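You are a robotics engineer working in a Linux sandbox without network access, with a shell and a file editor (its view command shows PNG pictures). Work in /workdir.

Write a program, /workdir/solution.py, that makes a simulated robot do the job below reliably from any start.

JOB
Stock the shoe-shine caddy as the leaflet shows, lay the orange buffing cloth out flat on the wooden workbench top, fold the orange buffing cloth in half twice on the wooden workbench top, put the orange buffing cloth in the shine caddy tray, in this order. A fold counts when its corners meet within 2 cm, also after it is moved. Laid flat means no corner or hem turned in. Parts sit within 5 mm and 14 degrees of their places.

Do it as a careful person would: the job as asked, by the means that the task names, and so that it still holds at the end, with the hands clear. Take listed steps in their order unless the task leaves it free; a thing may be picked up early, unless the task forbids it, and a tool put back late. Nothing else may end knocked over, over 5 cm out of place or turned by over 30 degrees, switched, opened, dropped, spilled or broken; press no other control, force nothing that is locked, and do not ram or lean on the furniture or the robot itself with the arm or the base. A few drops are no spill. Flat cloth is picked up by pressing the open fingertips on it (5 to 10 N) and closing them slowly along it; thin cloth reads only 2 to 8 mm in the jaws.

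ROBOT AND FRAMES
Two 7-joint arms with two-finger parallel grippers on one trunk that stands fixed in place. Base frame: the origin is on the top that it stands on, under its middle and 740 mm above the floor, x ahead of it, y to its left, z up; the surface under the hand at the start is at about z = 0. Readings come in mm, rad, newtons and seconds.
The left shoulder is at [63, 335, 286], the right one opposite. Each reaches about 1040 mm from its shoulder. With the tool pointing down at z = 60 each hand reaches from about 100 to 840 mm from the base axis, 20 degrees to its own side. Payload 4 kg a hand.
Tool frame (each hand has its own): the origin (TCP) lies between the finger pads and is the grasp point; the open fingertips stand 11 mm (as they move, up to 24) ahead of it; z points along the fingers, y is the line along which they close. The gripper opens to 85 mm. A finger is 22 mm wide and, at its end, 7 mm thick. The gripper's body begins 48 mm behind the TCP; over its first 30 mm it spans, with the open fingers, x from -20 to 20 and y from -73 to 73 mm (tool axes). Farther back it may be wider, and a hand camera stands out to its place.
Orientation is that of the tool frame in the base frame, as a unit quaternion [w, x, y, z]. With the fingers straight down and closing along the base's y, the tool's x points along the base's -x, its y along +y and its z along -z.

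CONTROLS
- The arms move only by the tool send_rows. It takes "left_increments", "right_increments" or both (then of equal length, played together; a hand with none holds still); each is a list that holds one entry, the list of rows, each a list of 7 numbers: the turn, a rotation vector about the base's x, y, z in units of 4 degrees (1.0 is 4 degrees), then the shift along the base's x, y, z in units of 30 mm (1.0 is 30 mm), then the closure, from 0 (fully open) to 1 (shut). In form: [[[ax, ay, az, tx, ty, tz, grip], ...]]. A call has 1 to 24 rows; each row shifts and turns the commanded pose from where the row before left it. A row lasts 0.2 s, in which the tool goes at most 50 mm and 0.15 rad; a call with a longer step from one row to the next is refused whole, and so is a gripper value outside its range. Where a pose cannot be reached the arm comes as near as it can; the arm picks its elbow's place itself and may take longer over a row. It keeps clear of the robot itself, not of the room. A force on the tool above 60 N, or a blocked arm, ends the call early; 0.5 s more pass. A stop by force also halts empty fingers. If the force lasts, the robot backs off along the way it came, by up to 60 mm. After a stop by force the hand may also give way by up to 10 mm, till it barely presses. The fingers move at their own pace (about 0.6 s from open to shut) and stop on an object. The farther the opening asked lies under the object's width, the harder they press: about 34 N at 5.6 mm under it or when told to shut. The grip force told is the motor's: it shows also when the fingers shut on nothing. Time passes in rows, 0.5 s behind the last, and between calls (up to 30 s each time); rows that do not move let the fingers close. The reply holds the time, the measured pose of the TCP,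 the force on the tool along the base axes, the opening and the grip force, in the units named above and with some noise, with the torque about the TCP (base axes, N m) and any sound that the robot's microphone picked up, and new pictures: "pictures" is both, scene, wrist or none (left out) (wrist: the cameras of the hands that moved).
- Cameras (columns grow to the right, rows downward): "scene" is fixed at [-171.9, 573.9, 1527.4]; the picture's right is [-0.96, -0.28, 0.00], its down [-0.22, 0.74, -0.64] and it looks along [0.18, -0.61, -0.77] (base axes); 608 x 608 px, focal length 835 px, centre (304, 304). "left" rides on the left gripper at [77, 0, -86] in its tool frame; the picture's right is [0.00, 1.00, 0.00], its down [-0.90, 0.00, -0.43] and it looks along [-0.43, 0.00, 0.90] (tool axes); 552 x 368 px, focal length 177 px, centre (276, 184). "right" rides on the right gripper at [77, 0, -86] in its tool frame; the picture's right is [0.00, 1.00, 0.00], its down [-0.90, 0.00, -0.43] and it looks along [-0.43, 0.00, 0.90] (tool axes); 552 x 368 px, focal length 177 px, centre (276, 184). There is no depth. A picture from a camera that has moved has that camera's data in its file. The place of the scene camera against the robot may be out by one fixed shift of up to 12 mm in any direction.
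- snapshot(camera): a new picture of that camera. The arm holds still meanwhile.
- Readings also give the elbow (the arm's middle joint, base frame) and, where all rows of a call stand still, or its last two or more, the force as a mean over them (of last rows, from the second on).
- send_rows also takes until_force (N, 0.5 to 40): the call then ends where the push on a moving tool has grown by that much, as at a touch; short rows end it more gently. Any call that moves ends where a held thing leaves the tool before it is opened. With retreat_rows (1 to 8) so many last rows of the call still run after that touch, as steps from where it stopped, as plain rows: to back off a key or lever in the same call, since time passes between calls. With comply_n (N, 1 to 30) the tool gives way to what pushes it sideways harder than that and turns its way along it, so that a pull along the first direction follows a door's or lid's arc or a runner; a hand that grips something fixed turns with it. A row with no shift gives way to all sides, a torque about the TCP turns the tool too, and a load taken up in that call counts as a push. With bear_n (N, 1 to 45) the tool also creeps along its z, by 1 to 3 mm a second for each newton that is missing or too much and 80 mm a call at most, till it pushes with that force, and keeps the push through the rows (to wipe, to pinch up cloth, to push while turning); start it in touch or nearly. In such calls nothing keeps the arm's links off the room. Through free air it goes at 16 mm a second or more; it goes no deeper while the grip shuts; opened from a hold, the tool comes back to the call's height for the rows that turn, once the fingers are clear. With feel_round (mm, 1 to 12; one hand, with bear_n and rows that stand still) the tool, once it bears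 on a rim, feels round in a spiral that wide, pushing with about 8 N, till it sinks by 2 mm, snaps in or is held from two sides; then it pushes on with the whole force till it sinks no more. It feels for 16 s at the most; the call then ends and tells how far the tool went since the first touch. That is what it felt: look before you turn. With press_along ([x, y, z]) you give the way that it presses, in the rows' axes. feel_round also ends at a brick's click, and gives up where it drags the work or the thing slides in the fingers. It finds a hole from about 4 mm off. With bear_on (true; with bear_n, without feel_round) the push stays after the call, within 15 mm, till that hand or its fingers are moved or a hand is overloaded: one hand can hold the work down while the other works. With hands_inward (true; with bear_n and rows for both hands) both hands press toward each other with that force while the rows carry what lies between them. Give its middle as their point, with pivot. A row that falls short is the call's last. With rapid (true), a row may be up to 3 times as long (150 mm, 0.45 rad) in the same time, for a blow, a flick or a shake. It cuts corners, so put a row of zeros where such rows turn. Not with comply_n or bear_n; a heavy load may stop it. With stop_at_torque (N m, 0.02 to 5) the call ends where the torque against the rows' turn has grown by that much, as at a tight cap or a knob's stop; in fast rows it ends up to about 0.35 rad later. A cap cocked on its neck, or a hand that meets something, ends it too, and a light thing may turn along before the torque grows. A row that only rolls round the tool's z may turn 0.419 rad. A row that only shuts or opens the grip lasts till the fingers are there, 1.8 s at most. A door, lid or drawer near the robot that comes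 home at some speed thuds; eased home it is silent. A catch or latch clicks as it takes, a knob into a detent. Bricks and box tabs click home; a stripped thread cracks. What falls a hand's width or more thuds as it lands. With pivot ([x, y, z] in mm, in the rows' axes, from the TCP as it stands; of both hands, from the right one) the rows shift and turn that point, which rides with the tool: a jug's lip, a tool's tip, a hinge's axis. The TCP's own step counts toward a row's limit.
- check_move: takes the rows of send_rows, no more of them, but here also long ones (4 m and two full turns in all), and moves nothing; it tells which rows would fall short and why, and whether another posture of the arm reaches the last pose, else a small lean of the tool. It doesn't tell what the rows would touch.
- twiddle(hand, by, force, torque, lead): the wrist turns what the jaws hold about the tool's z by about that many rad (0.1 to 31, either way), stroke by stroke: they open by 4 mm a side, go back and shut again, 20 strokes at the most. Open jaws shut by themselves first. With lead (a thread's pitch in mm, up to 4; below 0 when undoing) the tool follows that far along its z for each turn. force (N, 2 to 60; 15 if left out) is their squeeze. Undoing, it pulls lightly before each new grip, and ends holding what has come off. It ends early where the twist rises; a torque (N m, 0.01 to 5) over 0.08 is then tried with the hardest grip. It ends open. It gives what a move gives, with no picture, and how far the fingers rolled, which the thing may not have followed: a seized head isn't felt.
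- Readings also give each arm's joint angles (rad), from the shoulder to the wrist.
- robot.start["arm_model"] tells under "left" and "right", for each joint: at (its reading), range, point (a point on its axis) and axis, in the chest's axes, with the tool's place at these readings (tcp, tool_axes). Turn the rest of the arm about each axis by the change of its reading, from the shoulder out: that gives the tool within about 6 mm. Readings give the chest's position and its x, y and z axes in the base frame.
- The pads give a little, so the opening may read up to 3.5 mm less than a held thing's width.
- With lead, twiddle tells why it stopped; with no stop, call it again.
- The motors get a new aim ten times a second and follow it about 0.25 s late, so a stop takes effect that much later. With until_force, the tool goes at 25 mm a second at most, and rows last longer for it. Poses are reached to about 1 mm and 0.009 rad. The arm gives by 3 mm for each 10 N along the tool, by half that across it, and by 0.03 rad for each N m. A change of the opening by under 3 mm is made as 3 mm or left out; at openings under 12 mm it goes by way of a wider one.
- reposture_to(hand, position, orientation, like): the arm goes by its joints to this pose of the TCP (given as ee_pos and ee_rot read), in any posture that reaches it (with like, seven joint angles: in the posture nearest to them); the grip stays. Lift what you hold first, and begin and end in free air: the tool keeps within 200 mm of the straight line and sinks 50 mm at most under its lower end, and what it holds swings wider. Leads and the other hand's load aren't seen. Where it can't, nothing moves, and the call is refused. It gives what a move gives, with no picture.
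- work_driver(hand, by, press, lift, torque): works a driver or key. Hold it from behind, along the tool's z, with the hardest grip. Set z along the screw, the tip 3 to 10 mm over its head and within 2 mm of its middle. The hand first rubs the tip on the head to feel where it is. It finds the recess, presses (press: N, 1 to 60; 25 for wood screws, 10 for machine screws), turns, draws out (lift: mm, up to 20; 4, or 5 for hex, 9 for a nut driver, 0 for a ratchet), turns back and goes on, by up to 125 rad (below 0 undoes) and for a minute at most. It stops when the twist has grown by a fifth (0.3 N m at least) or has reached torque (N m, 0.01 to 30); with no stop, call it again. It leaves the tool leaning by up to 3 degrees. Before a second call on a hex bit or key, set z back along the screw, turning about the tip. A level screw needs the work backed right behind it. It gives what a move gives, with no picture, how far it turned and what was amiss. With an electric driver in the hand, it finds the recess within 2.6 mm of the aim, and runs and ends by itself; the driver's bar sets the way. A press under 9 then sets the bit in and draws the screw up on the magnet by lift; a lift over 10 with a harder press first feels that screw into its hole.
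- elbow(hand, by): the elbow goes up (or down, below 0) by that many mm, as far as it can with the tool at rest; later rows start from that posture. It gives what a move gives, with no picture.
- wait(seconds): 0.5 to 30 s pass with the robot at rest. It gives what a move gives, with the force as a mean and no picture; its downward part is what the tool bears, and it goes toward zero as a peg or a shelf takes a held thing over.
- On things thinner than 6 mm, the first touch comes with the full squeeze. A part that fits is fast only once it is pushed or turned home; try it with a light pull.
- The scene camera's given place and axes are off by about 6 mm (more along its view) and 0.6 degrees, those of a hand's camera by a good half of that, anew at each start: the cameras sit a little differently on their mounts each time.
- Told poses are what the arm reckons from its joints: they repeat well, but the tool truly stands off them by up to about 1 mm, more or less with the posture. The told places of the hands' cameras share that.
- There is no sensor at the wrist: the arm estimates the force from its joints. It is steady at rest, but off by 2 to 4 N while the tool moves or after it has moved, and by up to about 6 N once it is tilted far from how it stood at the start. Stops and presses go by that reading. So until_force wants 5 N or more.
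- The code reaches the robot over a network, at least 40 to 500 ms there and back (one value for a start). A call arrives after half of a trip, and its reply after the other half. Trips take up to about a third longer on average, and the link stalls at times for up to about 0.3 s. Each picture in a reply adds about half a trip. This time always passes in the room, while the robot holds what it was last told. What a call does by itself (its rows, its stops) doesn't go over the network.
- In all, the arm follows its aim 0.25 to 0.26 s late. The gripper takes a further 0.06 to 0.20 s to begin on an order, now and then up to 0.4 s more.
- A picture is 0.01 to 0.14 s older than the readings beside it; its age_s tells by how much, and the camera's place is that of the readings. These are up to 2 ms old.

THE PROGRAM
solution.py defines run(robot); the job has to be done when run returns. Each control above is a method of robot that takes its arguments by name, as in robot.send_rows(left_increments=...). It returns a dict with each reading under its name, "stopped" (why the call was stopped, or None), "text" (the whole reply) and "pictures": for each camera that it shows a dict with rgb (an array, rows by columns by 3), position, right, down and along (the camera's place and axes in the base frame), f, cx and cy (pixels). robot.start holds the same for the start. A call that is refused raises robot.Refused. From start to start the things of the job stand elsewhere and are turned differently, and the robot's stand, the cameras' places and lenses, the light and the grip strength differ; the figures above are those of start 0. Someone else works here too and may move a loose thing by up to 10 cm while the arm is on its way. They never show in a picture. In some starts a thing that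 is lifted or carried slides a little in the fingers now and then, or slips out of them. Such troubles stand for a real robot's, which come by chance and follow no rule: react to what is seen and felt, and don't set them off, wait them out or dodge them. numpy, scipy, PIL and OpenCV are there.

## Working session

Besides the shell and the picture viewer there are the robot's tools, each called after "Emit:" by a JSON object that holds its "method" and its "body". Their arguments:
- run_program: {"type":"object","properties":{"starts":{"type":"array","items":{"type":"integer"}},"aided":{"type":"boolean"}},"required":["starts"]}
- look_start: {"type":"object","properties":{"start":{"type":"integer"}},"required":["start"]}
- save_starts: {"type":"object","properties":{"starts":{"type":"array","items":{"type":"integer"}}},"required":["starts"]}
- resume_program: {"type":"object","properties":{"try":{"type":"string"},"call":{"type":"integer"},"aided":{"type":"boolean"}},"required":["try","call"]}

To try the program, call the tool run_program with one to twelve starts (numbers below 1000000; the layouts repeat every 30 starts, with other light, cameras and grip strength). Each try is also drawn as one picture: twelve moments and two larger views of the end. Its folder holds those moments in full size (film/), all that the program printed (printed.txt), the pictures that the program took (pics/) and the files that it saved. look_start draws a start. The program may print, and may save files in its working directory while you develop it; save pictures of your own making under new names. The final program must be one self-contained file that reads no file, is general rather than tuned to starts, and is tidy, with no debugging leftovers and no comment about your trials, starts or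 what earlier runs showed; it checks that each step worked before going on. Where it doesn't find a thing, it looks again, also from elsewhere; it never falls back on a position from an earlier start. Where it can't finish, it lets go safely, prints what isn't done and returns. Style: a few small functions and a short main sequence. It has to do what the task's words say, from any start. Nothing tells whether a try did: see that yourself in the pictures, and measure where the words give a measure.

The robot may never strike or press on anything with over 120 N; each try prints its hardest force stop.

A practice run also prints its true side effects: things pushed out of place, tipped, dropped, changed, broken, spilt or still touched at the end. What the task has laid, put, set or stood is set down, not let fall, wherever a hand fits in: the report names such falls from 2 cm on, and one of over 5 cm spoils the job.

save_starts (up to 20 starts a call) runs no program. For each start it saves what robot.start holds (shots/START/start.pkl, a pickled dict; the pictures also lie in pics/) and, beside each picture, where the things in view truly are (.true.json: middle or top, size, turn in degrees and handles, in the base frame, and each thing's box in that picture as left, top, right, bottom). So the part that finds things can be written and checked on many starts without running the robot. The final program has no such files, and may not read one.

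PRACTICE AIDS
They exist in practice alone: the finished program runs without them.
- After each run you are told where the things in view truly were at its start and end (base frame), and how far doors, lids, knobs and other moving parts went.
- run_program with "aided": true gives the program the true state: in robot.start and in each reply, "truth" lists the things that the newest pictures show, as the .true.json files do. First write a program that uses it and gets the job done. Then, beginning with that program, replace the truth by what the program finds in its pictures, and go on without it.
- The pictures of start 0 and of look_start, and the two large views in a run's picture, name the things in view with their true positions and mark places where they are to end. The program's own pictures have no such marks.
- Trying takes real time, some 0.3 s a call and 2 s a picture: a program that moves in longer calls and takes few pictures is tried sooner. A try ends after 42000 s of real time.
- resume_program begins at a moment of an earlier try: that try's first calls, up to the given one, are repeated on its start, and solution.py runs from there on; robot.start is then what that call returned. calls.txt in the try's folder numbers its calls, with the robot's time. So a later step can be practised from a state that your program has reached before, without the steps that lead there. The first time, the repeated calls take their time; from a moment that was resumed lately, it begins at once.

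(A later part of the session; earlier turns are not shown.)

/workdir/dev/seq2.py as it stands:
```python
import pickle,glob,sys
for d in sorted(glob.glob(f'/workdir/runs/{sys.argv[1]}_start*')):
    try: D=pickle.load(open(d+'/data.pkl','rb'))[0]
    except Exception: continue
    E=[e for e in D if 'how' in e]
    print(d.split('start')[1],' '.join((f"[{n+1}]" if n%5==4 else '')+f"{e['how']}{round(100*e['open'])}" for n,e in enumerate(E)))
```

```bash
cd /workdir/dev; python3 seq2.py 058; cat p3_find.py
```

```text
35 d35 s52 sx50 s91 [5]w96 w97 s93 w96 w95 [10]s94 w94 F94 w99 f151 [15]slid50 slid51 f226 slid26 slid27 [20]f328 d27 d34 s45 s81 [25]w86 s83 w85 s77 F36 [30]s51 s62 s87 w89 w93 [35]s89 w92 w92 s82 w87
37 d29 d46 s79 s89 [5]w91 w92 s92 w96 w96 [10]F78 w81 w82 sx67 d33 [15]s54 s90 w93 sx92 w94 [20]t96 t97 s95 t97 t95 [25]f151 slid50 slid49 f227 slid28 [30]slid27 f337 d43 s62
43 d32 s61 s91 w93 [5]w93 s91 w95 w97 s84 [10]w85 w84 F57 s80 w82 [15]sx47 s73 s91 w93 t96 [20]t98 t97 f151 slid49 slid50 [25]f227 slid27 slid27 f326
44 d36 s67 s86 w89 [5]w87 s78 w83 w83 s95 [10]w95 t97 f151 slid51 slid49 [15]f227 slid27 slid27 f326 d22 [20]d35 s38 s66 s76 s65 [25]s63 s68 w75 w75 sx70 [30]w79 w76 sx72 w78 F79 [35]s93 w94 w97
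45 d27 d38 s62 s76 [5]s93 w95 t96 t98 f151 [10]slid50 slid49 f226 slid27 slid27 [15]f326 d32 s52 sx53 sx50 [20]s47 s54 s85 w89 w88 [25]s88 w92 w92 s94 w98 [30]f151 slid51 slid50 f226 slid27 [35]slid26 f327
46 d39 s47 s69 s87 [5]w89 s85 w87 w87 s77 [10]F82 w84 s82 s90 w97 [15]w97 t98 t99 f151 slid51 [20]slid50 f226 slid27 slid27 f325
47 d34 s56 s92 w93 [5]t96 t96 t97 f151 slid51 [10]slid50 f226 slid27 slid27 f326 [15]d44 s87 w91 w92 sx87 [20]w89 w90 s92 w93 w93 [25]F80 w80 w80 sx76 w78 [30]w78 s86 w88 s95 w95 [35]t97 t100 t99 f149 s94
48 d48 s77 w76 s95 [5]w98 w97 s92 w96 t99 [10]t98 f152 slid52 slid49 f226 [15]slid27 slid27 f327 d44 d33 [20]s55 s90 w93 w94 s90 [25]w95 w95 s83 w80 F82 [30]w89 w89 s80 w83 w83 [35]s77
52 d32 s43 s86 w93 [5]sx88 w88 w89 s89 w93 [10]t97 t99 f150 slid50 f226 [15]slid26 slid27 slid27 f326 d27 [20]d25 D33 s55 sx52 s53 [25]s84 w86 w86 s35 sx34 [30]s25 d37 s73 w77 s90 [35]Fx83 sx83 w93 w93 sx89
54 d36 s50 sx51 s49 [5]s49 s50 s50 s49 s52 [10]s48 s44 s63 s90 w93 [15]w93 t95 t96 t97 s97 [20]w98 t97 f150 slid49 slid48 [25]f226 slid27 slid27 slid27 f326
59 d36 s67 s90 s90 [5]s83 F66 s86 w86 sx82 [10]w85 s84 w98 f150 slid47 [15]slid47 f224 d27 d37 s37 [20]s36 s37 s39 s38 s39 [25]s41 s39 s42 s41 s38 [30]s42 s38
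62 d43 sx45 s62 s75 [5]w78 sx73 s77 w81 w82 [10]s94 w95 w95 t97 t98 [15]t99 f150 slid50 f226 slid26 [20]slid26 slid26 f326 d41 s48 [25]s54 s56 s56 s87 w90 [30]w92 s88 w92 w95 t96 [35]f150 sx48


# ---------------------------------------------------------------- the bench, the caddy and the leaflet

ANY = (-9, 9)
COLOURS = {  # ranges of the four tones, counted from those of the bench's wood
    'wood': [(-0.07, 0.08), (-0.1, 0.13), ANY, ANY],
    'brown': [(-0.08, 0.22), ANY, ANY, (0.08, 9)],
    'orange': [(0.14, 9), (-0.17, 9), ANY, ANY],
    'red': [(0.28, 9), (-9, -0.1), ANY, ANY],
    'black': [(-9, -0.04), ANY, (-9, -0.45), ANY],
    'grey': [(-9, -0.13), (-9, -0.18), ANY, ANY],
    'white': [(-0.3, -0.11), (-0.45, -0.21), (-0.3, 9), ANY],
    'blue': [(-9, -0.3), (-9, -0.45), (-9, -0.35), ANY],
}
WELLS = np.array([[-74, -110.4, 18.7], [-10.5, -110.4, 18.7], [44, -110.4, 18.7], [87, -110.4, 18.7]])
WELL_RADII, BLOCK_TOP, RIM = (27.9, 27.9, 18.9, 10.9), 28.0, 44.0
CADDY = [((-112, 112), (-146, -70), BLOCK_TOP), ((-112, 112), (-74.7, -67.7), RIM), ((-112, 112), (139, 146), RIM),
         ((-112, -105), (-74, 146), RIM), ((105, 112), (-74, 146), RIM)]
TRAY = np.array([0, 36, 18.0])
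LEAFLET = np.array([[-210, -96, 0], [210, -96, 0], [210, 57, 265], [-210, 57, 265]])


class Plan:
    """The bench seen from above, as a grid."""

    def __init__(self, cell, corner, size):
        self.cell, self.corner = cell, np.array(corner[:2], float)
        rows, columns = np.mgrid[:int(size[1] / cell), :int(size[0] / cell)]
        self.points = self.place(np.stack([columns, rows], -1))

    def place(self, pixels):
        xy = self.corner + np.asarray(pixels, float) * self.cell
        return np.concatenate([xy, np.full_like(xy[..., :1], 3.0)], -1)

    def at(self, grid, points):
        return sample(grid.astype(np.float32, copy=False), (points[..., :2] - self.corner) / self.cell)


PLAN = Plan(2.0, (-150, -1150), (1120, 1650))


def wood_tone(views):
    pixels = np.concatenate([view.tones[view.free > 0] for view in views])
    red, yellow = pixels[:, 0], pixels[:, 1]
    return np.median(pixels[(red > 0.1) & (red < 0.4) & (yellow > 0.28) & (yellow > 1.35 * red)], axis=0)


def coloured(view, wood, *names):
    """For each pixel, from 0 to 1, how well it has one of these colours."""
    tone, ranges = view.tones - wood, np.array([COLOURS[name] for name in names], np.float32)
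    inside = np.max([np.minimum(tone - bounds[:, 0], bounds[:, 1] - tone).min(-1) for bounds in ranges], axis=0)
    return np.clip(0.5 + inside / 0.06, 0, 1) * view.free


def pooled(views, images, points, least=1):
    """The images' mean value at each point, over the views that see it."""
    return sum(view.at(image, points) for view, image in zip(views, images)) / np.maximum(
        sum(view.at(view.free, points) for view in views), least)


def largest_patch(mask):
    labels, count = ndimage.label(mask)
    return labels == 1 + np.bincount(labels.ravel())[1:].argmax() if count else mask


def caddy_edges():
    rims = [circle(at_height(well, BLOCK_TOP), radius, int(radius) + 10) for well, radius in zip(WELLS, WELL_RADII)]
    walls = [line([-105, -146, BLOCK_TOP], [105, -146, BLOCK_TOP], 20), line([-100, 146, RIM], [100, 146, RIM], 12)]
    walls += [line([-100, v, RIM], [100, v, RIM], 16) for v in (-74.7, -67.7)]
    walls += [line([u, -62, RIM], [u, 135, RIM], 14) for u in (-112, -105, 105, 112)]
    walls += [line([u, -140, BLOCK_TOP], [u, -80, BLOCK_TOP], 8) for u in (-112, 112)]
    return np.concatenate(rims + walls + [circle(well, 19.8, 30) for well in WELLS[:2]])


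def leaflet_edges():
    return np.concatenate([line(LEAFLET[k - 1], LEAFLET[k], 30) for k in range(4)])


def finger_edges(view):
    y, z = view.gap / 2, tip_ahead(view.gap)
    ends = [((11, y + 1, z), (11, y + 6, z), 8), ((9, y, z), (-9, y, z), 12), ((-11, y, z - 2), (-11, y, z - 33), 20),
            ((11, y + 7, z - 1), (11, y + 7, z - 6), 5)]
    edges = [line(np.multiply(a, [1, side, 1]), np.multiply(b, [1, side, 1]), count) for a, b, count in ends for side in (-1, 1)]
    return placed(np.concatenate(edges), view.rot, view.pos)


def fit_frame(frame, edges, views, spread, reaches, shown=lambda view, points: True):
    """Shifts and turns a thing on the bench till its edges fit the views."""
    def outline(x):
        moved = Frame(*x)
        return [view.drawn(placed(edges, moved.axes, moved.origin), mask) for view, mask in zip(views, masks)]

    masks = [shown(view, frame.world(edges[:, 0])) for view in views]
    x, quality = fit_edges(outline, [*frame.origin[:2], frame.yaw], [spread, spread, spread / 150],
                           [view.edges for view in views], reaches)
    return Frame(*x), quality


def find_caddy(views, wood):
    brown = pooled(views, [coloured(view, wood, 'brown') for view in views], PLAN.points + UP * 30)
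    patch = largest_patch(cv2.blur((cv2.blur(brown, (9, 9)) > 0.5).astype(np.float32), (25, 25)) > 0.55)
    if not 0.6 < patch.sum() * PLAN.cell ** 2 / (224 * 292) < 1.5:
        return None
    a, b, c, _ = cv2.boxPoints(cv2.minAreaRect(PLAN.points[patch][:, :2].astype(np.float32)))
    yaw = bearing(min(a - b, c - b, key=np.linalg.norm))
    caddy, quality = max((fit_frame(Frame(*(a + c) / 2, yaw + flip), caddy_edges(), views, 10, (6, 5, 4, 3, 2, 2))
                          for flip in (0, np.pi)), key=lambda fit: fit[1])
    return caddy if quality > 0.25 else None


def find_leaflet(views, wood, facing):
    """Seeks the leaflet by its white margin, and fits its outline."""
    whites, yaws = [coloured(view, wood, 'white') for view in views], facing + np.radians(np.arange(-50, 51, 2.5))
    foot = PLAN.points[::3, ::3][abs(cv2.blur(pooled(views, whites, PLAN.points), (7, 7)) - 0.5)[::3, ::3] < 0.3]
    if len(foot) == 0:
        return None
    along, scores = np.linspace(-190, 190, 7), 0
    rows = [(-0.04, along, -2), (0.025, along, 2), (0.975, along, 1), (1.04, along, -1)]
    rows += [(up, (-x, x), weight) for up in (0.08, 0.35, 0.62, 0.9) for x, weight in ((202, 1), (221, -1))]
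    for up, xs, weight in rows:
        points = times(xs, [1, 0, 0]) + up * (LEAFLET[3] - LEAFLET[0])
        white = pooled(views, whites, PLAN.points + UP * points[0, 2])
        scores += weight * np.array([PLAN.at(white, foot[:, None] + points @ axes.T).mean(1) for axes in turn(times(yaws, UP))])
    k, cell = np.unravel_index(scores.argmax(), scores.shape)
    rough = Frame(*(foot[cell] + 96 * heading(yaws[k] + np.pi / 2))[:2], yaws[k])
    return fit_frame(rough, leaflet_edges(), views, 10, (8, 8, 6, 6, 4, 3, 2, 2))[0] if scores.max() > 3 else None


def calibrate(views, caddy):
    """Finds the camera's true mount from the open fingers and from the caddy as seen from several sides."""
    first, edges = views[0], caddy_edges()
    fingers = finger_edges(first)
    lit = edge_image(np.max([view.picture['rgb'] for view in views], axis=0))

    def fingers_drawn(x):
        first.remount(np.r_[x, 0, 0, 0][:6])
        return [(first.drawn(fingers)[0], np.ones(len(fingers)))]

    def all_drawn(x):
        for view in views:
            view.remount(x[:6])
        moved = Frame(*x[6:])
        return [view.drawn(placed(edges, moved.axes, moved.origin)) for view in views] + fingers_drawn(x[:6])

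    shifted = max((fit_edges(fingers_drawn, guess, [5, 5, 5], [lit], (6, 4, 3, 2, 2))
                   for guess in product((-4, 4), (-4, 4), (0,))), key=lambda fit: fit[1])[0]
    x, quality = fit_edges(all_drawn, [*shifted, 0, 0, 0, *caddy.origin[:2], caddy.yaw], [3, 3, 3, 0.008, 0.008, 0.008, 6, 6, 0.03],
                           [view.edges for view in views] + [lit], (7, 5, 4, 3, 3, 2, 2, 1.5))
    all_drawn(x)
    return x[:6], Frame(*x[6:]), quality


def depth_in(cells):
    """How far each cell of the plan lies inside these cells; below zero outside them."""
    return (ndimage.distance_transform_edt(cells) - ndimage.distance_transform_edt(~cells)).astype(np.float32) * PLAN.cell


class Heap:
    """Something soft that lies on the bench, known by the cells that it covers. It narrows toward its top."""

    def __init__(self, cells):
        self.nearness = 999 + depth_in(cells)

    def distance(self, points):
        narrower = np.interp(points[..., 2], [35, 45, 150], [-18, 0, 60])
        return np.maximum(999 - PLAN.at(self.nearness, points) + narrower, points[..., 2] - 150)


def plate_of(leaflet):
    return Solid(leaflet.world(LEAFLET.mean(0)), [210, 3, 153], leaflet.axes @ turn([-np.pi / 6, 0, 0]))


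def block(frame, u, v, top):
    return Solid(frame.world([np.mean(u), np.mean(v), 0]), [np.ptp(u) / 2, np.ptp(v) / 2, top], frame.axes)


class Bench:
    """What stands on the bench, as solids to keep clear of, and the middle of the room between the caddy and the shirt.

    Its frame is that in which the caddy is first seen, with y toward the wall.
    """

    def __init__(self, hands, views, wood, caddy, leaflet):
        bare = np.max([view.at(coloured(view, wood, 'wood'), PLAN.points) for view in views], axis=0) > 0.6
        bare = largest_patch(ndimage.binary_opening(bare, iterations=4))
        blue = pooled(views, [coloured(view, wood, 'blue') for view in views], PLAN.points) > 0.3
        (start, near, _), (end, wall, _) = np.percentile(caddy.local(PLAN.points[bare]), [0.05, 99.95], axis=0)
        start = min(start, caddy.local(hands[0].shoulder)[0] - 45)
        self.wood, self.frame, self.caddy = wood, caddy, caddy
        self.top = block(caddy, (start, end), (near, wall), 9).distance(PLAN.points) < 0
        shirt = Heap(largest_patch(ndimage.binary_opening(blue & self.top & ~bare, iterations=3)))
        beyond = [((-2000, 2000), (wall, 2000)), ((min(end, 530) + 20, 2000), (-2000, 2000)),
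                  ((-2000, 2000), (-2000, near - 480)), ((-2000, start - 45), (wall - 300, 2000))]
        board, walls = block(caddy, (-120, 230), (-155, 155), 12), [block(caddy, u, v, 2000) for u, v in beyond]
        self.fixed = robot_solids(hands) + [shirt, board] + walls
        for hand in hands:
            hand.walls = walls
        strips = caddy.world([[(u, v, 50) for v in np.arange(wall - 470, wall - 100, 10)] for u in range(-120, -600, -5)])
        width = 5 * len(list(takewhile(lambda strip: shirt.distance(strip).min() > 0, strips)))
        self.middle = caddy.world([-120 - max(width, 360) / 2, wall - 290, 0])
        self.furnish(leaflet, [])
        self.find_brink(near)

    def find_brink(self, near):
        """Finds where the widest free way leads to the bench's front edge; the brink's x points off the bench."""
        ways = self.frame.world([[(u, v, 5) for v in np.arange(near, near + 400, 20)] for u in range(-150, -500, -4)])
        self.brink = Frame(*ways[clearance(ways, 0, self.fixed).argmax(), 0, :2], self.frame.yaw - np.pi / 2)
        self.top |= np.linalg.norm(PLAN.points - self.brink.origin, axis=-1) < 120

    def part(self, kind):
        return next((part for part in self.parts if part.kind is kind), None)

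    def others(self, kind):
        return [part for part in self.parts if part.kind is not kind]

    def furnish(self, leaflet, parts):
        self.leaflet, self.parts = leaflet, parts
        self.steady = self.fixed + [block(self.caddy, *extent) for extent in CADDY]
        self.standing = self.steady + [plate_of(leaflet)]
        self.solids = self.standing + [part.solid() for part in parts]


# ---------------------------------------------------------------- the parts

class Kind:
    """A part that is round about its axis.

    Its profile and the rings that show on it are (height, radius) pairs; so is its mark, a patch of these colours.
    A flat part is known by the light ring printed on its lid, a long one by its outline.
    """

    def __init__(self, name, well, profile, rings, mark, colours, grip):
        self.name, self.well, self.rings, self.mark, self.colours, self.grip = name, well, rings, mark, colours, grip
        self.heights, self.radii = np.array(profile, float).T
        self.length, self.width = self.heights[-1], 2 * self.radii.max()
        self.flat = self.length < self.width

    def radius(self, height):
        return np.interp(height, self.heights, self.radii, -1, -1)


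TIN = [(0, 27), (24, 27)], [(24, 21.6)], (24, 25)
KINDS = [
    Kind('black tin', WELLS[0], *TIN, ('black', 'grey'), 17),
    Kind('tan tin', WELLS[1], *TIN, ('orange',), 17),
    Kind('bottle', WELLS[2], [(0, 17.6), (46, 18), (55, 12), (71, 12)], [(1, 17.4), (56, 12), (71, 12)], (65, 13), ('red',), 36),
    Kind('dauber', WELLS[3], [(0, 10), (38, 8.3), (55, 9.5), (62, 14), (69, 14), (70, 12.5), (86, 13.5)], [(0, 9.5), (70, 13), (86, 12.9)],
         (80, 13), ('black',), 65),
]


class Part:
    """A part where it is: the middle of its foot, and its axis."""

    def __init__(self, kind, foot, axis):
        self.kind, self.foot, self.axis = kind, np.array(foot, float), unit(axis)
        across = unit(np.cross(UP if abs(self.axis[2]) < 0.8 else [0, 1, 0], self.axis))
        self.axes = np.array([across, np.cross(self.axis, across), self.axis]).T

    def at(self, height):
        return self.foot + times(height, self.axis)

    def placed(self, pos, rot):
        return Part(self.kind, pos + rot @ self.foot, rot @ self.axis)

    def solid(self):
        return Solid(self.at(self.kind.length / 2), [self.kind.width / 2, 0, self.kind.length / 2], self.axes)

    def hides(self, points, eye):
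        steps = points[:, None] + np.array([1.5, 3, 6, 10, 15, 22, 30, 40, 55, 70])[:, None] * unit(eye - points)[:, None]
        x, y, height = np.moveaxis((steps - self.foot) @ self.axes, -1, 0)
        return (np.hypot(x, y) < self.kind.radius(height) - 0.3).any(1)

    def edges(self, eye):
        """The rings and the two sides that make up the part's outline as seen from the eye."""
        kind, (x, y, _) = self.kind, (eye - self.foot) @ self.axes
        edges = [circle(UP * height, radius, 3 * int(radius)) for height, radius in kind.rings]
        heights = np.arange(2, kind.length - 1, 2.5)
        for side in () if kind.flat else (-1, 1):
            out = heading(np.arctan2(y, x) + side * arccos(kind.radius(heights) / np.hypot(x, y)))
            below, above = (times(kind.radius(heights + step), out) + times(heights + step, UP) for step in (-0.5, 0.5))
            edges.append(np.stack([(below + above) / 2, unit(above - below)], 1))
        return placed(np.concatenate(edges), self.axes, self.foot)


def in_caddy(caddy, points):
    return (abs(caddy.local(points)[..., :2]) < [112, 146]).all(-1)


def fit_part(part, views, caddy, spread, reaches, axes=np.eye(3)):
    """Shifts and turns a part, by about the spread along and about the axes, till it fits the views."""
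    def moved(x, points, ways):
        rot = turn(axes @ x[3:])
        return (points - middle) @ rot.T + middle + axes @ x[:3], ways @ rot.T

    def outline(x):
        return [view.drawn(np.stack(moved(x, edges[:, 0], edges[:, 1]), 1), shown) for view, edges, shown in models]

    for some in (reaches[:-2], reaches[-2:]):
        middle, models = part.at(part.kind.length / 2), []
        for view in views:
            edges = part.edges(view.eye)
            sunk = in_caddy(caddy, edges[:, 0]) & (edges[:, 0, 2] < BLOCK_TOP + 1)
            models.append((view, edges, ~part.hides(edges[:, 0], view.eye) & ~sunk))
        x, quality = fit_edges(outline, np.zeros(6), spread, [view.lines if part.kind.flat else view.edges for view in views], some)
        part = Part(part.kind, *moved(x, part.foot, part.axis))
    return part, quality


def marks_of(kind, views, bench, near):
    """The likeliest places of a part's mark: a round patch of its colour at the same place in all views.

    The wells, whose floors are coloured too, are searched only from near by.
    """
    middle, reach = (np.mean([view.pos for view in views], axis=0), 390) if near is None else (near, 150)
    plan, (height, radius) = Plan(3.0, np.subtract(middle, reach), (2 * reach, 2 * reach)), kind.mark
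    images = [coloured(view, bench.wood, *kind.colours) for view in views]
    margin = bench.leaflet.world(leaflet_edges()[:, 0])
    for view, image in zip(views, images):
        ahead = margin[(margin - view.eye) @ view.axes[2] > 20]
        if len(ahead):
            cv2.fillConvexPoly(image, cv2.convexHull(view.project(ahead).round().astype(np.int32)), 0)
    distance = np.hypot(*np.mgrid[-16:17, -16:17]) * plan.cell
    disc, ring = distance < radius, abs(distance - radius - 10) < 5
    kernel = (disc / disc.sum() - ring / ring.sum()).astype(np.float32)
    inside, levels = in_caddy(bench.caddy, plan.points), np.arange(18, height + 32, 6)
    open_to = (PLAN.at(bench.top, plan.points) > 0.5) & ~(inside & (bench.caddy.local(plan.points)[..., 1] < -65) & (near is None))
    open_to &= (abs(bench.leaflet.local(plan.points)[..., :2]) > [210, 96]).any(-1)
    scores = np.array([cv2.filter2D(pooled(views, images, plan.points + UP * (z - 3), 2), -1, kernel)
                       * open_to * ~(inside & (z < 36)) for z in levels])
    peaks = np.argwhere((scores == ndimage.maximum_filter(scores, (7, 9, 9))) & (scores > 0.15))
    peaks = sorted(peaks, key=lambda peak: -scores[tuple(peak)])[:5]
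    return [(at_height(plan.points[row, column], levels[level]), scores[level, row, column]) for level, row, column in peaks]


def find_part(kind, views, bench, others, near=None):
    """Tries each likely mark with the part standing and lying or leaning, and keeps what fits best in outline and colour."""
    height, found = kind.mark[0], []
    for mark, score in marks_of(kind, views, bench, near):
        if any(other.solid().distance(mark) < 6 for other in others):
            continue
        around = heading(np.arange(16) * np.pi / 8)
        axes = [UP, *(unit(UP + 0.35 * around[::3]) if kind.flat else unit(around + UP * np.clip((mark[2] - 30) / 50, 0, 1)))]
        rough = [fit_part(Part(kind, mark - height * axis, axis), views, bench.caddy, [3, 3, 5, 0.1, 0.1, 0.1], (4, 4, 3, 2))
                 for axis in axes]
        for part, _ in sorted(rough, key=lambda fit: -fit[1])[:3]:
            part, quality = fit_part(part, views, bench.caddy, [4, 4, 5, 0.25, 0.25, 0.25], (4, 3, 2, 2, 1.5))
            if part.at([0, kind.length])[:, 2].min() > -6:
                found.append((quality * score ** 0.5, part))
    merit, part = max(found, key=lambda fit: fit[0], default=(0, None))
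    return part if merit > (0.22 if near is None else 0.38) else None
```

```bash
cd /workdir/dev; cat p4_stock.py p4b_leaflet.py
```

```text
# ---------------------------------------------------------------- stocking the caddy

SLAB = Solid([0, 0, -500], [3000, 3000, 500])
SHY = 2.5  # a part is planned to stand so far over what it is set on
SPINS = np.radians(np.arange(0, 360, 10))


def caddy_views(hand, caddy, solids):
    return [look_from(hand, caddy.world(place), caddy.yaw + turned, solids, high=turned > 4)
            for place, turned in (((30, -70, 190), 4.5), ((60, -110, 160), 3.1), ((20, -130, 180), 1.8), ((170, -20, 260), 3.1))]


def survey(hands):
    """Looks the bench over, finds what stands on it and calibrates the right hand's camera."""
    hand, solids, views = hands[1], robot_solids(hands), []
    move({hand: hand.eased(at_height(hand.pos, 400), hand.rot, solids)[:2] for hand in hands})
    stand_by(hands[0])
    for x, y, yaw in ((300, -620, 1.6), (300, -250, 3.1), (230, -100, 3.1), (480, -420, 2.4), (150, -700, 2.2), (330, 0, 3.8)):
        views.append(look_from(hand, np.array([x, y, 430.0]), yaw, solids, high=True))
        wood = wood_tone(views)
        caddy = len(views) > 2 and find_caddy(views, wood)
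        leaflet = caddy and find_leaflet(views, wood, caddy.yaw)
        if leaflet:
            break
    else:
        raise Unfinished('the caddy and the leaflet are not both to be seen')
    hand.mount, caddy, quality = calibrate(caddy_views(hand, caddy, Bench(hands, views, wood, caddy, leaflet).solids), caddy)
    require(quality > 0.3, 'the wells of the caddy are not to be made out')
    for view in views:
        view.remount(hand.mount)
    return Bench(hands, views, wood, caddy, find_leaflet(views, wood, caddy.yaw) or leaflet)


def look_for_caddy(hand, bench):
    """Brings the place of the caddy, and of the parts in it, up to date if it has been moved."""
    old = bench.caddy
    views = [look_from(hand, old.world([u, 40, 380]), old.yaw + turned, bench.solids, high=True) for u, turned in ((0, 4.5), (120, 3.3))]
    caddy, quality = fit_frame(old, caddy_edges(), views, 8, (6, 5, 4, 3, 2, 2))
    note('caddy', caddy, old, quality)
    if quality < 0.3 or np.linalg.norm(caddy.world(WELLS) - old.world(WELLS), axis=1).max() > 1.6:
        caddy = find_caddy(views, bench.wood) or caddy
        bench.caddy, quality = fit_frame(caddy, caddy_edges(), caddy_views(hand, caddy, bench.solids), 4, (5, 4, 3, 2, 2, 1.5))
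        note('caddy', bench.caddy, old, quality)
        require(quality > 0.25, 'the caddy is not to be seen')
        bench.furnish(bench.leaflet, [Part(part.kind, bench.caddy.world(old.local(part.foot)), part.axis)
                                      if in_caddy(old, part.foot) else part for part in bench.parts])


def note_parts(bench, views, near=None, mistaken=()):
    """Brings the places of the loose parts up to date from these views. Returns the parts that are seen."""
    placed, found = [part for part in bench.parts if seated(part, bench.caddy)], []
    for kind in KINDS:
        if kind not in [part.kind for part in placed]:
            found += filter(None, [find_part(kind, views, bench, [*placed, *found, *mistaken], near)])
    note('close' if near is not None else 'parts', found, views)
    bench.furnish(bench.leaflet, found + [part for part in bench.parts if part.kind not in [new.kind for new in found]])
    return found


def find_parts(hand, bench, mistaken):
    """Looks over the bench round the caddy till the places of all parts are known."""
    for place in ((190, 0), (60, 20), (330, 60), (200, 200), (-180, 120)):
        if len(bench.parts) < len(KINDS):
            views = [look_from(hand, bench.frame.world([*np.add(place, (u, v)), 320]), bench.frame.yaw + np.pi - v / 300,
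                               bench.solids, high=v > 0) for u, v in ((0, 70), (-70, -15), (0, -100))]
            note_parts(bench, views, mistaken=mistaken)


def locate(hand, bench, kind):
    """The part as it is seen from two sides close by, and the two views.

    It is sought where it was last seen, then in its well, and then wherever a new search seems to show it.
    """
    mistaken = []
    for count, turns in enumerate(((1.2, -1.2), (0.9, -0.6), (1.6, -1.5)) * 3):
        if count % 2 == 0:
            find_parts(hand, bench, mistaken)
        guess = bench.part(kind) or Part(kind, bench.caddy.world(kind.well), UP)
        middle = guess.at(kind.mark[0])
        views = [look_from(hand, at_height(middle, 165), bearing(hand.shoulder - middle) + turned, bench.solids, turned > 0)
                 for turned in turns]
        bench.furnish(bench.leaflet, bench.others(kind))
        note_parts(bench, views, middle)
        if bench.part(kind):
            return bench.part(kind), views
        mistaken += [guess] if count > 1 else []
    raise Unfinished(f'the {kind.name} is not to be seen')


def seated(part, caddy):
    off = part.foot - caddy.world(part.kind.well)
    return np.hypot(*off[:2]) < 3.5 and abs(off[2]) < 5 and part.axis[2] > np.cos(0.17)


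def grasp_on(part, spin, pitch, depth):
    """The pose that holds a part so far in from the fingertips, pitched against its axis and spun about it."""
    rot = part.axes @ pointing(spin, pitch)
    return part.at(part.kind.grip) - (tip_ahead(part.kind.width) - depth) * rot[..., 2], rot


def best_spins(hand, pos, rot, gaps, back, solids, least):
    """The indices and the merits of the best of these poses, which have to leave room also so far back."""
    room = np.min([hand.room(pos + share * back, rot, gap, solids) for gap in gaps for share in (0, 0.2, 1)], axis=0)
    merit = 30 * np.log(np.clip(room, 0.1, 4 * least) / least) + np.minimum(hand.posture(pos, rot)[2], 25) - 30 * arccos(-rot[:, 2, 2])
    return [(k, merit[k]) for k in np.argsort(-merit) if room[k] > least][:8]


def transfers_for(hand, part, goal, solids, opening):
    """The ways to take a part to its goal, best first, as (grasp, pose over the goal)."""
    kind, found = part.kind, []
    pitches = np.radians(range(-30, 31, 6) if kind.flat else range(-90, 91, 15))
    for pitch, depth in product(pitches, (7, 4.5, 2) if kind.flat else (16, 10, 5)):
        take, give = (grasp_on(place, SPINS, pitch, depth) for place in (part, goal))
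        takes = best_spins(hand, *take, (kind.width, opening), -70 * take[1][..., 2], solids, 2.5)
        gives = best_spins(hand, *give, (kind.width + 5,), 60 * UP, solids, 1.0) if takes else []
        twists = [hand.posture(*poses)[1][:, 6] for poses in (take, give)]
        found += [(a + b + 3 * min(depth, 12) - 15 * abs(pitch) - 8 * abs(twists[0][i] - twists[1][j]),
                   (SPINS[i], pitch, depth), (give[0][j], give[1][j])) for (i, a), (j, b) in product(takes, gives)]
    return [transfer[1:] for transfer in sorted(found, key=lambda transfer: -transfer[0])]


def carry_way(hand, part, take, give, solids):
    """The lowest way on which the hand and the part in it clear everything, or None."""
    held = (part.at(np.linspace(12, part.kind.length - 12, 3)) - take[0]) @ take[1]
    for up in (45, 75, 110, 150, 200):
        way = [(at_height(pos, max(take[0][2], give[0][2]) + up), rot) for pos, rot in (take, give)]
        pos, rot = poses_along(hand, way)
        if min(hand.room(pos, rot, part.kind.width, solids).min(),
               clearance(held @ rot.transpose(0, 2, 1) + pos[:, None], part.kind.width / 2, solids).min()) > 8:
            return way + [(give[0] + 32 * UP, give[1])]
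    return None


def reach_for(hand, part, goals, solids):
    """Takes the open hand before the part, so that the arm can bring it to one of the goals. Returns the plan."""
    for goal, opening in product(goals, part.kind.width + np.array([28, 10])):
        tried = 0
        for grasp, give in transfers_for(hand, part, goal, solids, opening)[:60]:
            take = grasp_on(part, *grasp)
            way = tried < 4 and carry_way(hand, part, take, give, solids)
            if way:
                tried, hand.opening = tried + 1, opening
                if (travel(hand, (take[0] - 70 * take[1][:, 2], take[1]), solids + [part.solid()], high=tried > 1)
                        and can_move(*[{hand: pose} for pose in [take] + way + [give]])):
                    note('plan', grasp, take, give, way)
                    return grasp, way, goal
    return None


def pick_up(hand, bench, part, views, grasp):
    """Looks once more and takes the part. Returns it as it sits in the tool's frame, or None."""
    view, spread = hand.look(), [2, 2, 3, 0.08, 0.08, 0.08]
    alone, quality = fit_part(part, [view], bench.caddy, spread, (6, 4, 3, 2))
    seen = fit_part(part, views + [view], bench.caddy, spread, (5, 4, 3, 2, 2))[0]
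    note('near', [alone, seen], [view], quality)
    if quality < 0.35:
        return None
    rot = turn(np.cross(part.axis, seen.axis)) @ hand.rot
    pos = seen.at(seen.kind.grip) - (tip_ahead(seen.kind.width) - grasp[2]) * rot[:, 2]
    if move({hand: (pos - 45 * rot[:, 2], rot)}, step=20) and move({hand: (pos, rot)}, step=5, until_force=10):
        grip([hand], 0)
        if abs(hand.gap - part.kind.width + 2) < 5:
            held = seen.placed(-hand.rot.T @ hand.pos, hand.rot.T)
            return Part(held.kind, held.foot * [1, 0, 1], held.axis * [1, 0, 1])
    return None


def seat(hand, bench, held, goal):
    """Sees how the part sits in the fingers, and lowers it to its goal, feeling for the well if it meets the rim."""
    view, expected = hand.look(), held.placed(hand.pos, hand.rot)
    fits = [fit_part(Part(held.kind, expected.foot - slid * UP, expected.axis), [view], bench.caddy,
                     [1.2, 0.3, 3, 0.01, 0.04, 0.01], (9, 6, 4, 3, 2, 2), hand.rot) for slid in (-5, 0, 5, 10)]
    part, quality = max(fits, key=lambda fit: fit[1])
    note('held', [expected, part], [view], quality)
    part = part if quality > max(0.5, 0.12 + fit_part(expected, [view], bench.caddy, [1e-3] * 6, (2, 2, 2))[1]) else expected
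    righted = turn(np.cross(part.axis, goal.axis))
    pos, rot = goal.foot - SHY * UP + righted @ (hand.pos - part.foot), righted @ hand.rot
    highest = pos[2] + max(expected.foot[2] - part.foot[2], 0) + 6
    if not move({hand: (pos + 18 * UP, rot)}, step=10):
        return
    move({hand: (pos - UP, rot)}, step=2, until_force=6)
    note('down', hand.pos - pos)
    if hand.pos[2] > highest and hand.gap > 10:
        grip([hand], 0, rows=2, bear_n=7, feel_round=4, press_along=[0, 0, -1])
        note('felt', hand.pos - pos)


def lay_bys(hand, bench, goal, solids):
    """Free places behind the caddy where a part can be put down and from which it can be taken to its goal."""
    kind, places = goal.kind, []
    for (u, z), v in product(((172, 12), (300, 0)), (-100, 0, 100)):
        for axis in [UP] if kind.flat else heading(bench.caddy.yaw + np.radians([120, 180, 240])):
            middle = bench.caddy.world([u, v, z + SHY + min(kind.width, kind.length) / 2])
            place = Part(kind, middle - kind.length / 2 * axis, axis)
            if all(part.solid().distance(middle) > 65 for part in bench.parts):
                places.append((len(transfers_for(hand, place, goal, solids, kind.width + 28)), place))
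    return [place for count, place in sorted(places, key=lambda place: -place[0])[:4] if count]


def stock(hand, bench, kind):
    """Puts a part in its well, by way of another place if need be, and goes on till it is seen to sit there."""
    for _ in range(8):
        part, views = locate(hand, bench, kind)
        if seated(part, bench.caddy):
            return
        well, others = Part(kind, bench.caddy.world(kind.well) + SHY * UP, UP), bench.others(kind)
        solids = [SLAB] + bench.standing + [other.solid() for other in others]
        plan = reach_for(hand, part, [well], solids) or reach_for(hand, part, lay_bys(hand, bench, well, solids), solids)
        if not plan:
            raise Unfinished(f'the hand cannot get at the {kind.name}')
        grasp, way, goal = plan
        held = pick_up(hand, bench, part, views, grasp)
        if held and move(*[{hand: pose} for pose in way], step=25):
            seat(hand, bench, held, goal)
            bench.furnish(bench.leaflet, others + [goal])
        elif held:
            bench.furnish(bench.leaflet, others + [Part(kind, at_height(hand.pos, 12), UP)])
        grip([hand], max(hand.opening, kind.width + 5), rows=3)
        shift([hand], 70 * UP, step=12)
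        look_for_caddy(hand, bench)
    raise Unfinished(f'the {kind.name} does not sit in its well')


def stock_caddy(hand, bench):
    """Puts each part in its well, and then makes sure of them all."""
    for kind in KINDS:
        with suppress(Unfinished):
            stock(hand, bench, kind)
    for kind in KINDS:
        stock(hand, bench, kind)
    rise([hand], bench.solids)


# ---------------------------------------------------------------- making room

def look_for_leaflet(hands, bench, guess):
    """Brings the leaflet's place up to date."""
    stand_by(hands[0])
    views = []
    for u in (-120, 60, -330, 200):
        views.append(look_from(hands[1], guess.world([u, -150, 400]), guess.yaw - np.pi / 2, bench.steady, high=True))
        leaflet = find_leaflet(views, bench.wood, bench.frame.yaw)
        if leaflet:
            note('leaflet', leaflet, guess, views)
            return bench.furnish(leaflet, bench.parts)
    raise Unfinished('the leaflet is not to be seen')


def slides_of(hands, start, goal, solids):
    """The ways to set a hand's fingertips on an end of the leaflet's foot and slide it, the farthest first.

    Each is the hand, the leaflet's places on the way and the hand's poses there.
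    """
    angle = wrapped(goal.yaw - start.yaw)
    angle *= abs(angle) > 0.25 or np.linalg.norm(goal.origin - start.origin) > 100  # a short slide hardly turns it
    states = np.linspace([*start.origin[:2], start.yaw], [*goal.origin[:2], start.yaw + angle], 21)
    places, found = [Frame(*state) for state in states], []
    for (hand, idle), (end, yaw), pitch in product((hands, hands[::-1]), ((-1, 0), (1, np.pi)), (0.4, 0.6)):
        rot = pointing(yaw, pitch)
        pos = [end * 195, 40, 2 + 11 * np.sin(pitch)] - tip_ahead(64) * rot[:, 2]
        poses = [(place.world(pos), place.axes @ rot) for place in places]
        rooms = list(takewhile(lambda room: room > 6, (hand.room(*pose, 64, solids + [idle.at_rest(), plate_of(place)])
                                                       for place, pose in zip(places, poses))))
        if len(rooms) > 2:
            found.append((len(rooms) + min(min(rooms), 15) / 15 - 2 * pitch, hand, places[:len(rooms)], poses[:len(rooms)]))
    return [slide[1:] for slide in sorted(found, key=lambda slide: -slide[0])]


def slide_leaflet(hands, bench, goal, within):
    """Slides the leaflet by its foot to the goal, in as many goes as that takes."""
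    place = bench.leaflet
    for _ in range(6):
        look_for_leaflet(hands, bench, place)
        if np.linalg.norm(bench.leaflet.origin - goal.origin) < within and abs(wrapped(bench.leaflet.yaw - goal.yaw)) < 0.3:
            return
        for hand, places, poses in slides_of(hands, bench.leaflet, goal, bench.steady):
            (pos, rot), hand.opening = poses[0], 64
            stand_by(hands[hand is hands[0]])
            if travel(hand, (pos + rot @ [12, 0, -100], rot), bench.solids, high=True) and can_move({hand: poses[0]}, {hand: poses[-1]}):
                break
        else:
            break
        if move({hand: (pos + 4 * UP, rot)}, step=12) and grip([hand], 64, rows=5, bear_n=13, press_along=[0, 0, -1]):
            place, (end, turned) = places[-1], poses[-1]
            move({hand: (at_height(end, hand.pos[2]), turned)}, step=18)
        grip([hand], 70)
        for way in (12 * UP, hand.rot @ [6, 0, -50], hand.rot @ [6, 0, -50]):
            shift([hand], way, step=14)
        rise([hand], bench.steady + [plate_of(place)])
    raise Unfinished('the leaflet cannot be slid to its place')
```

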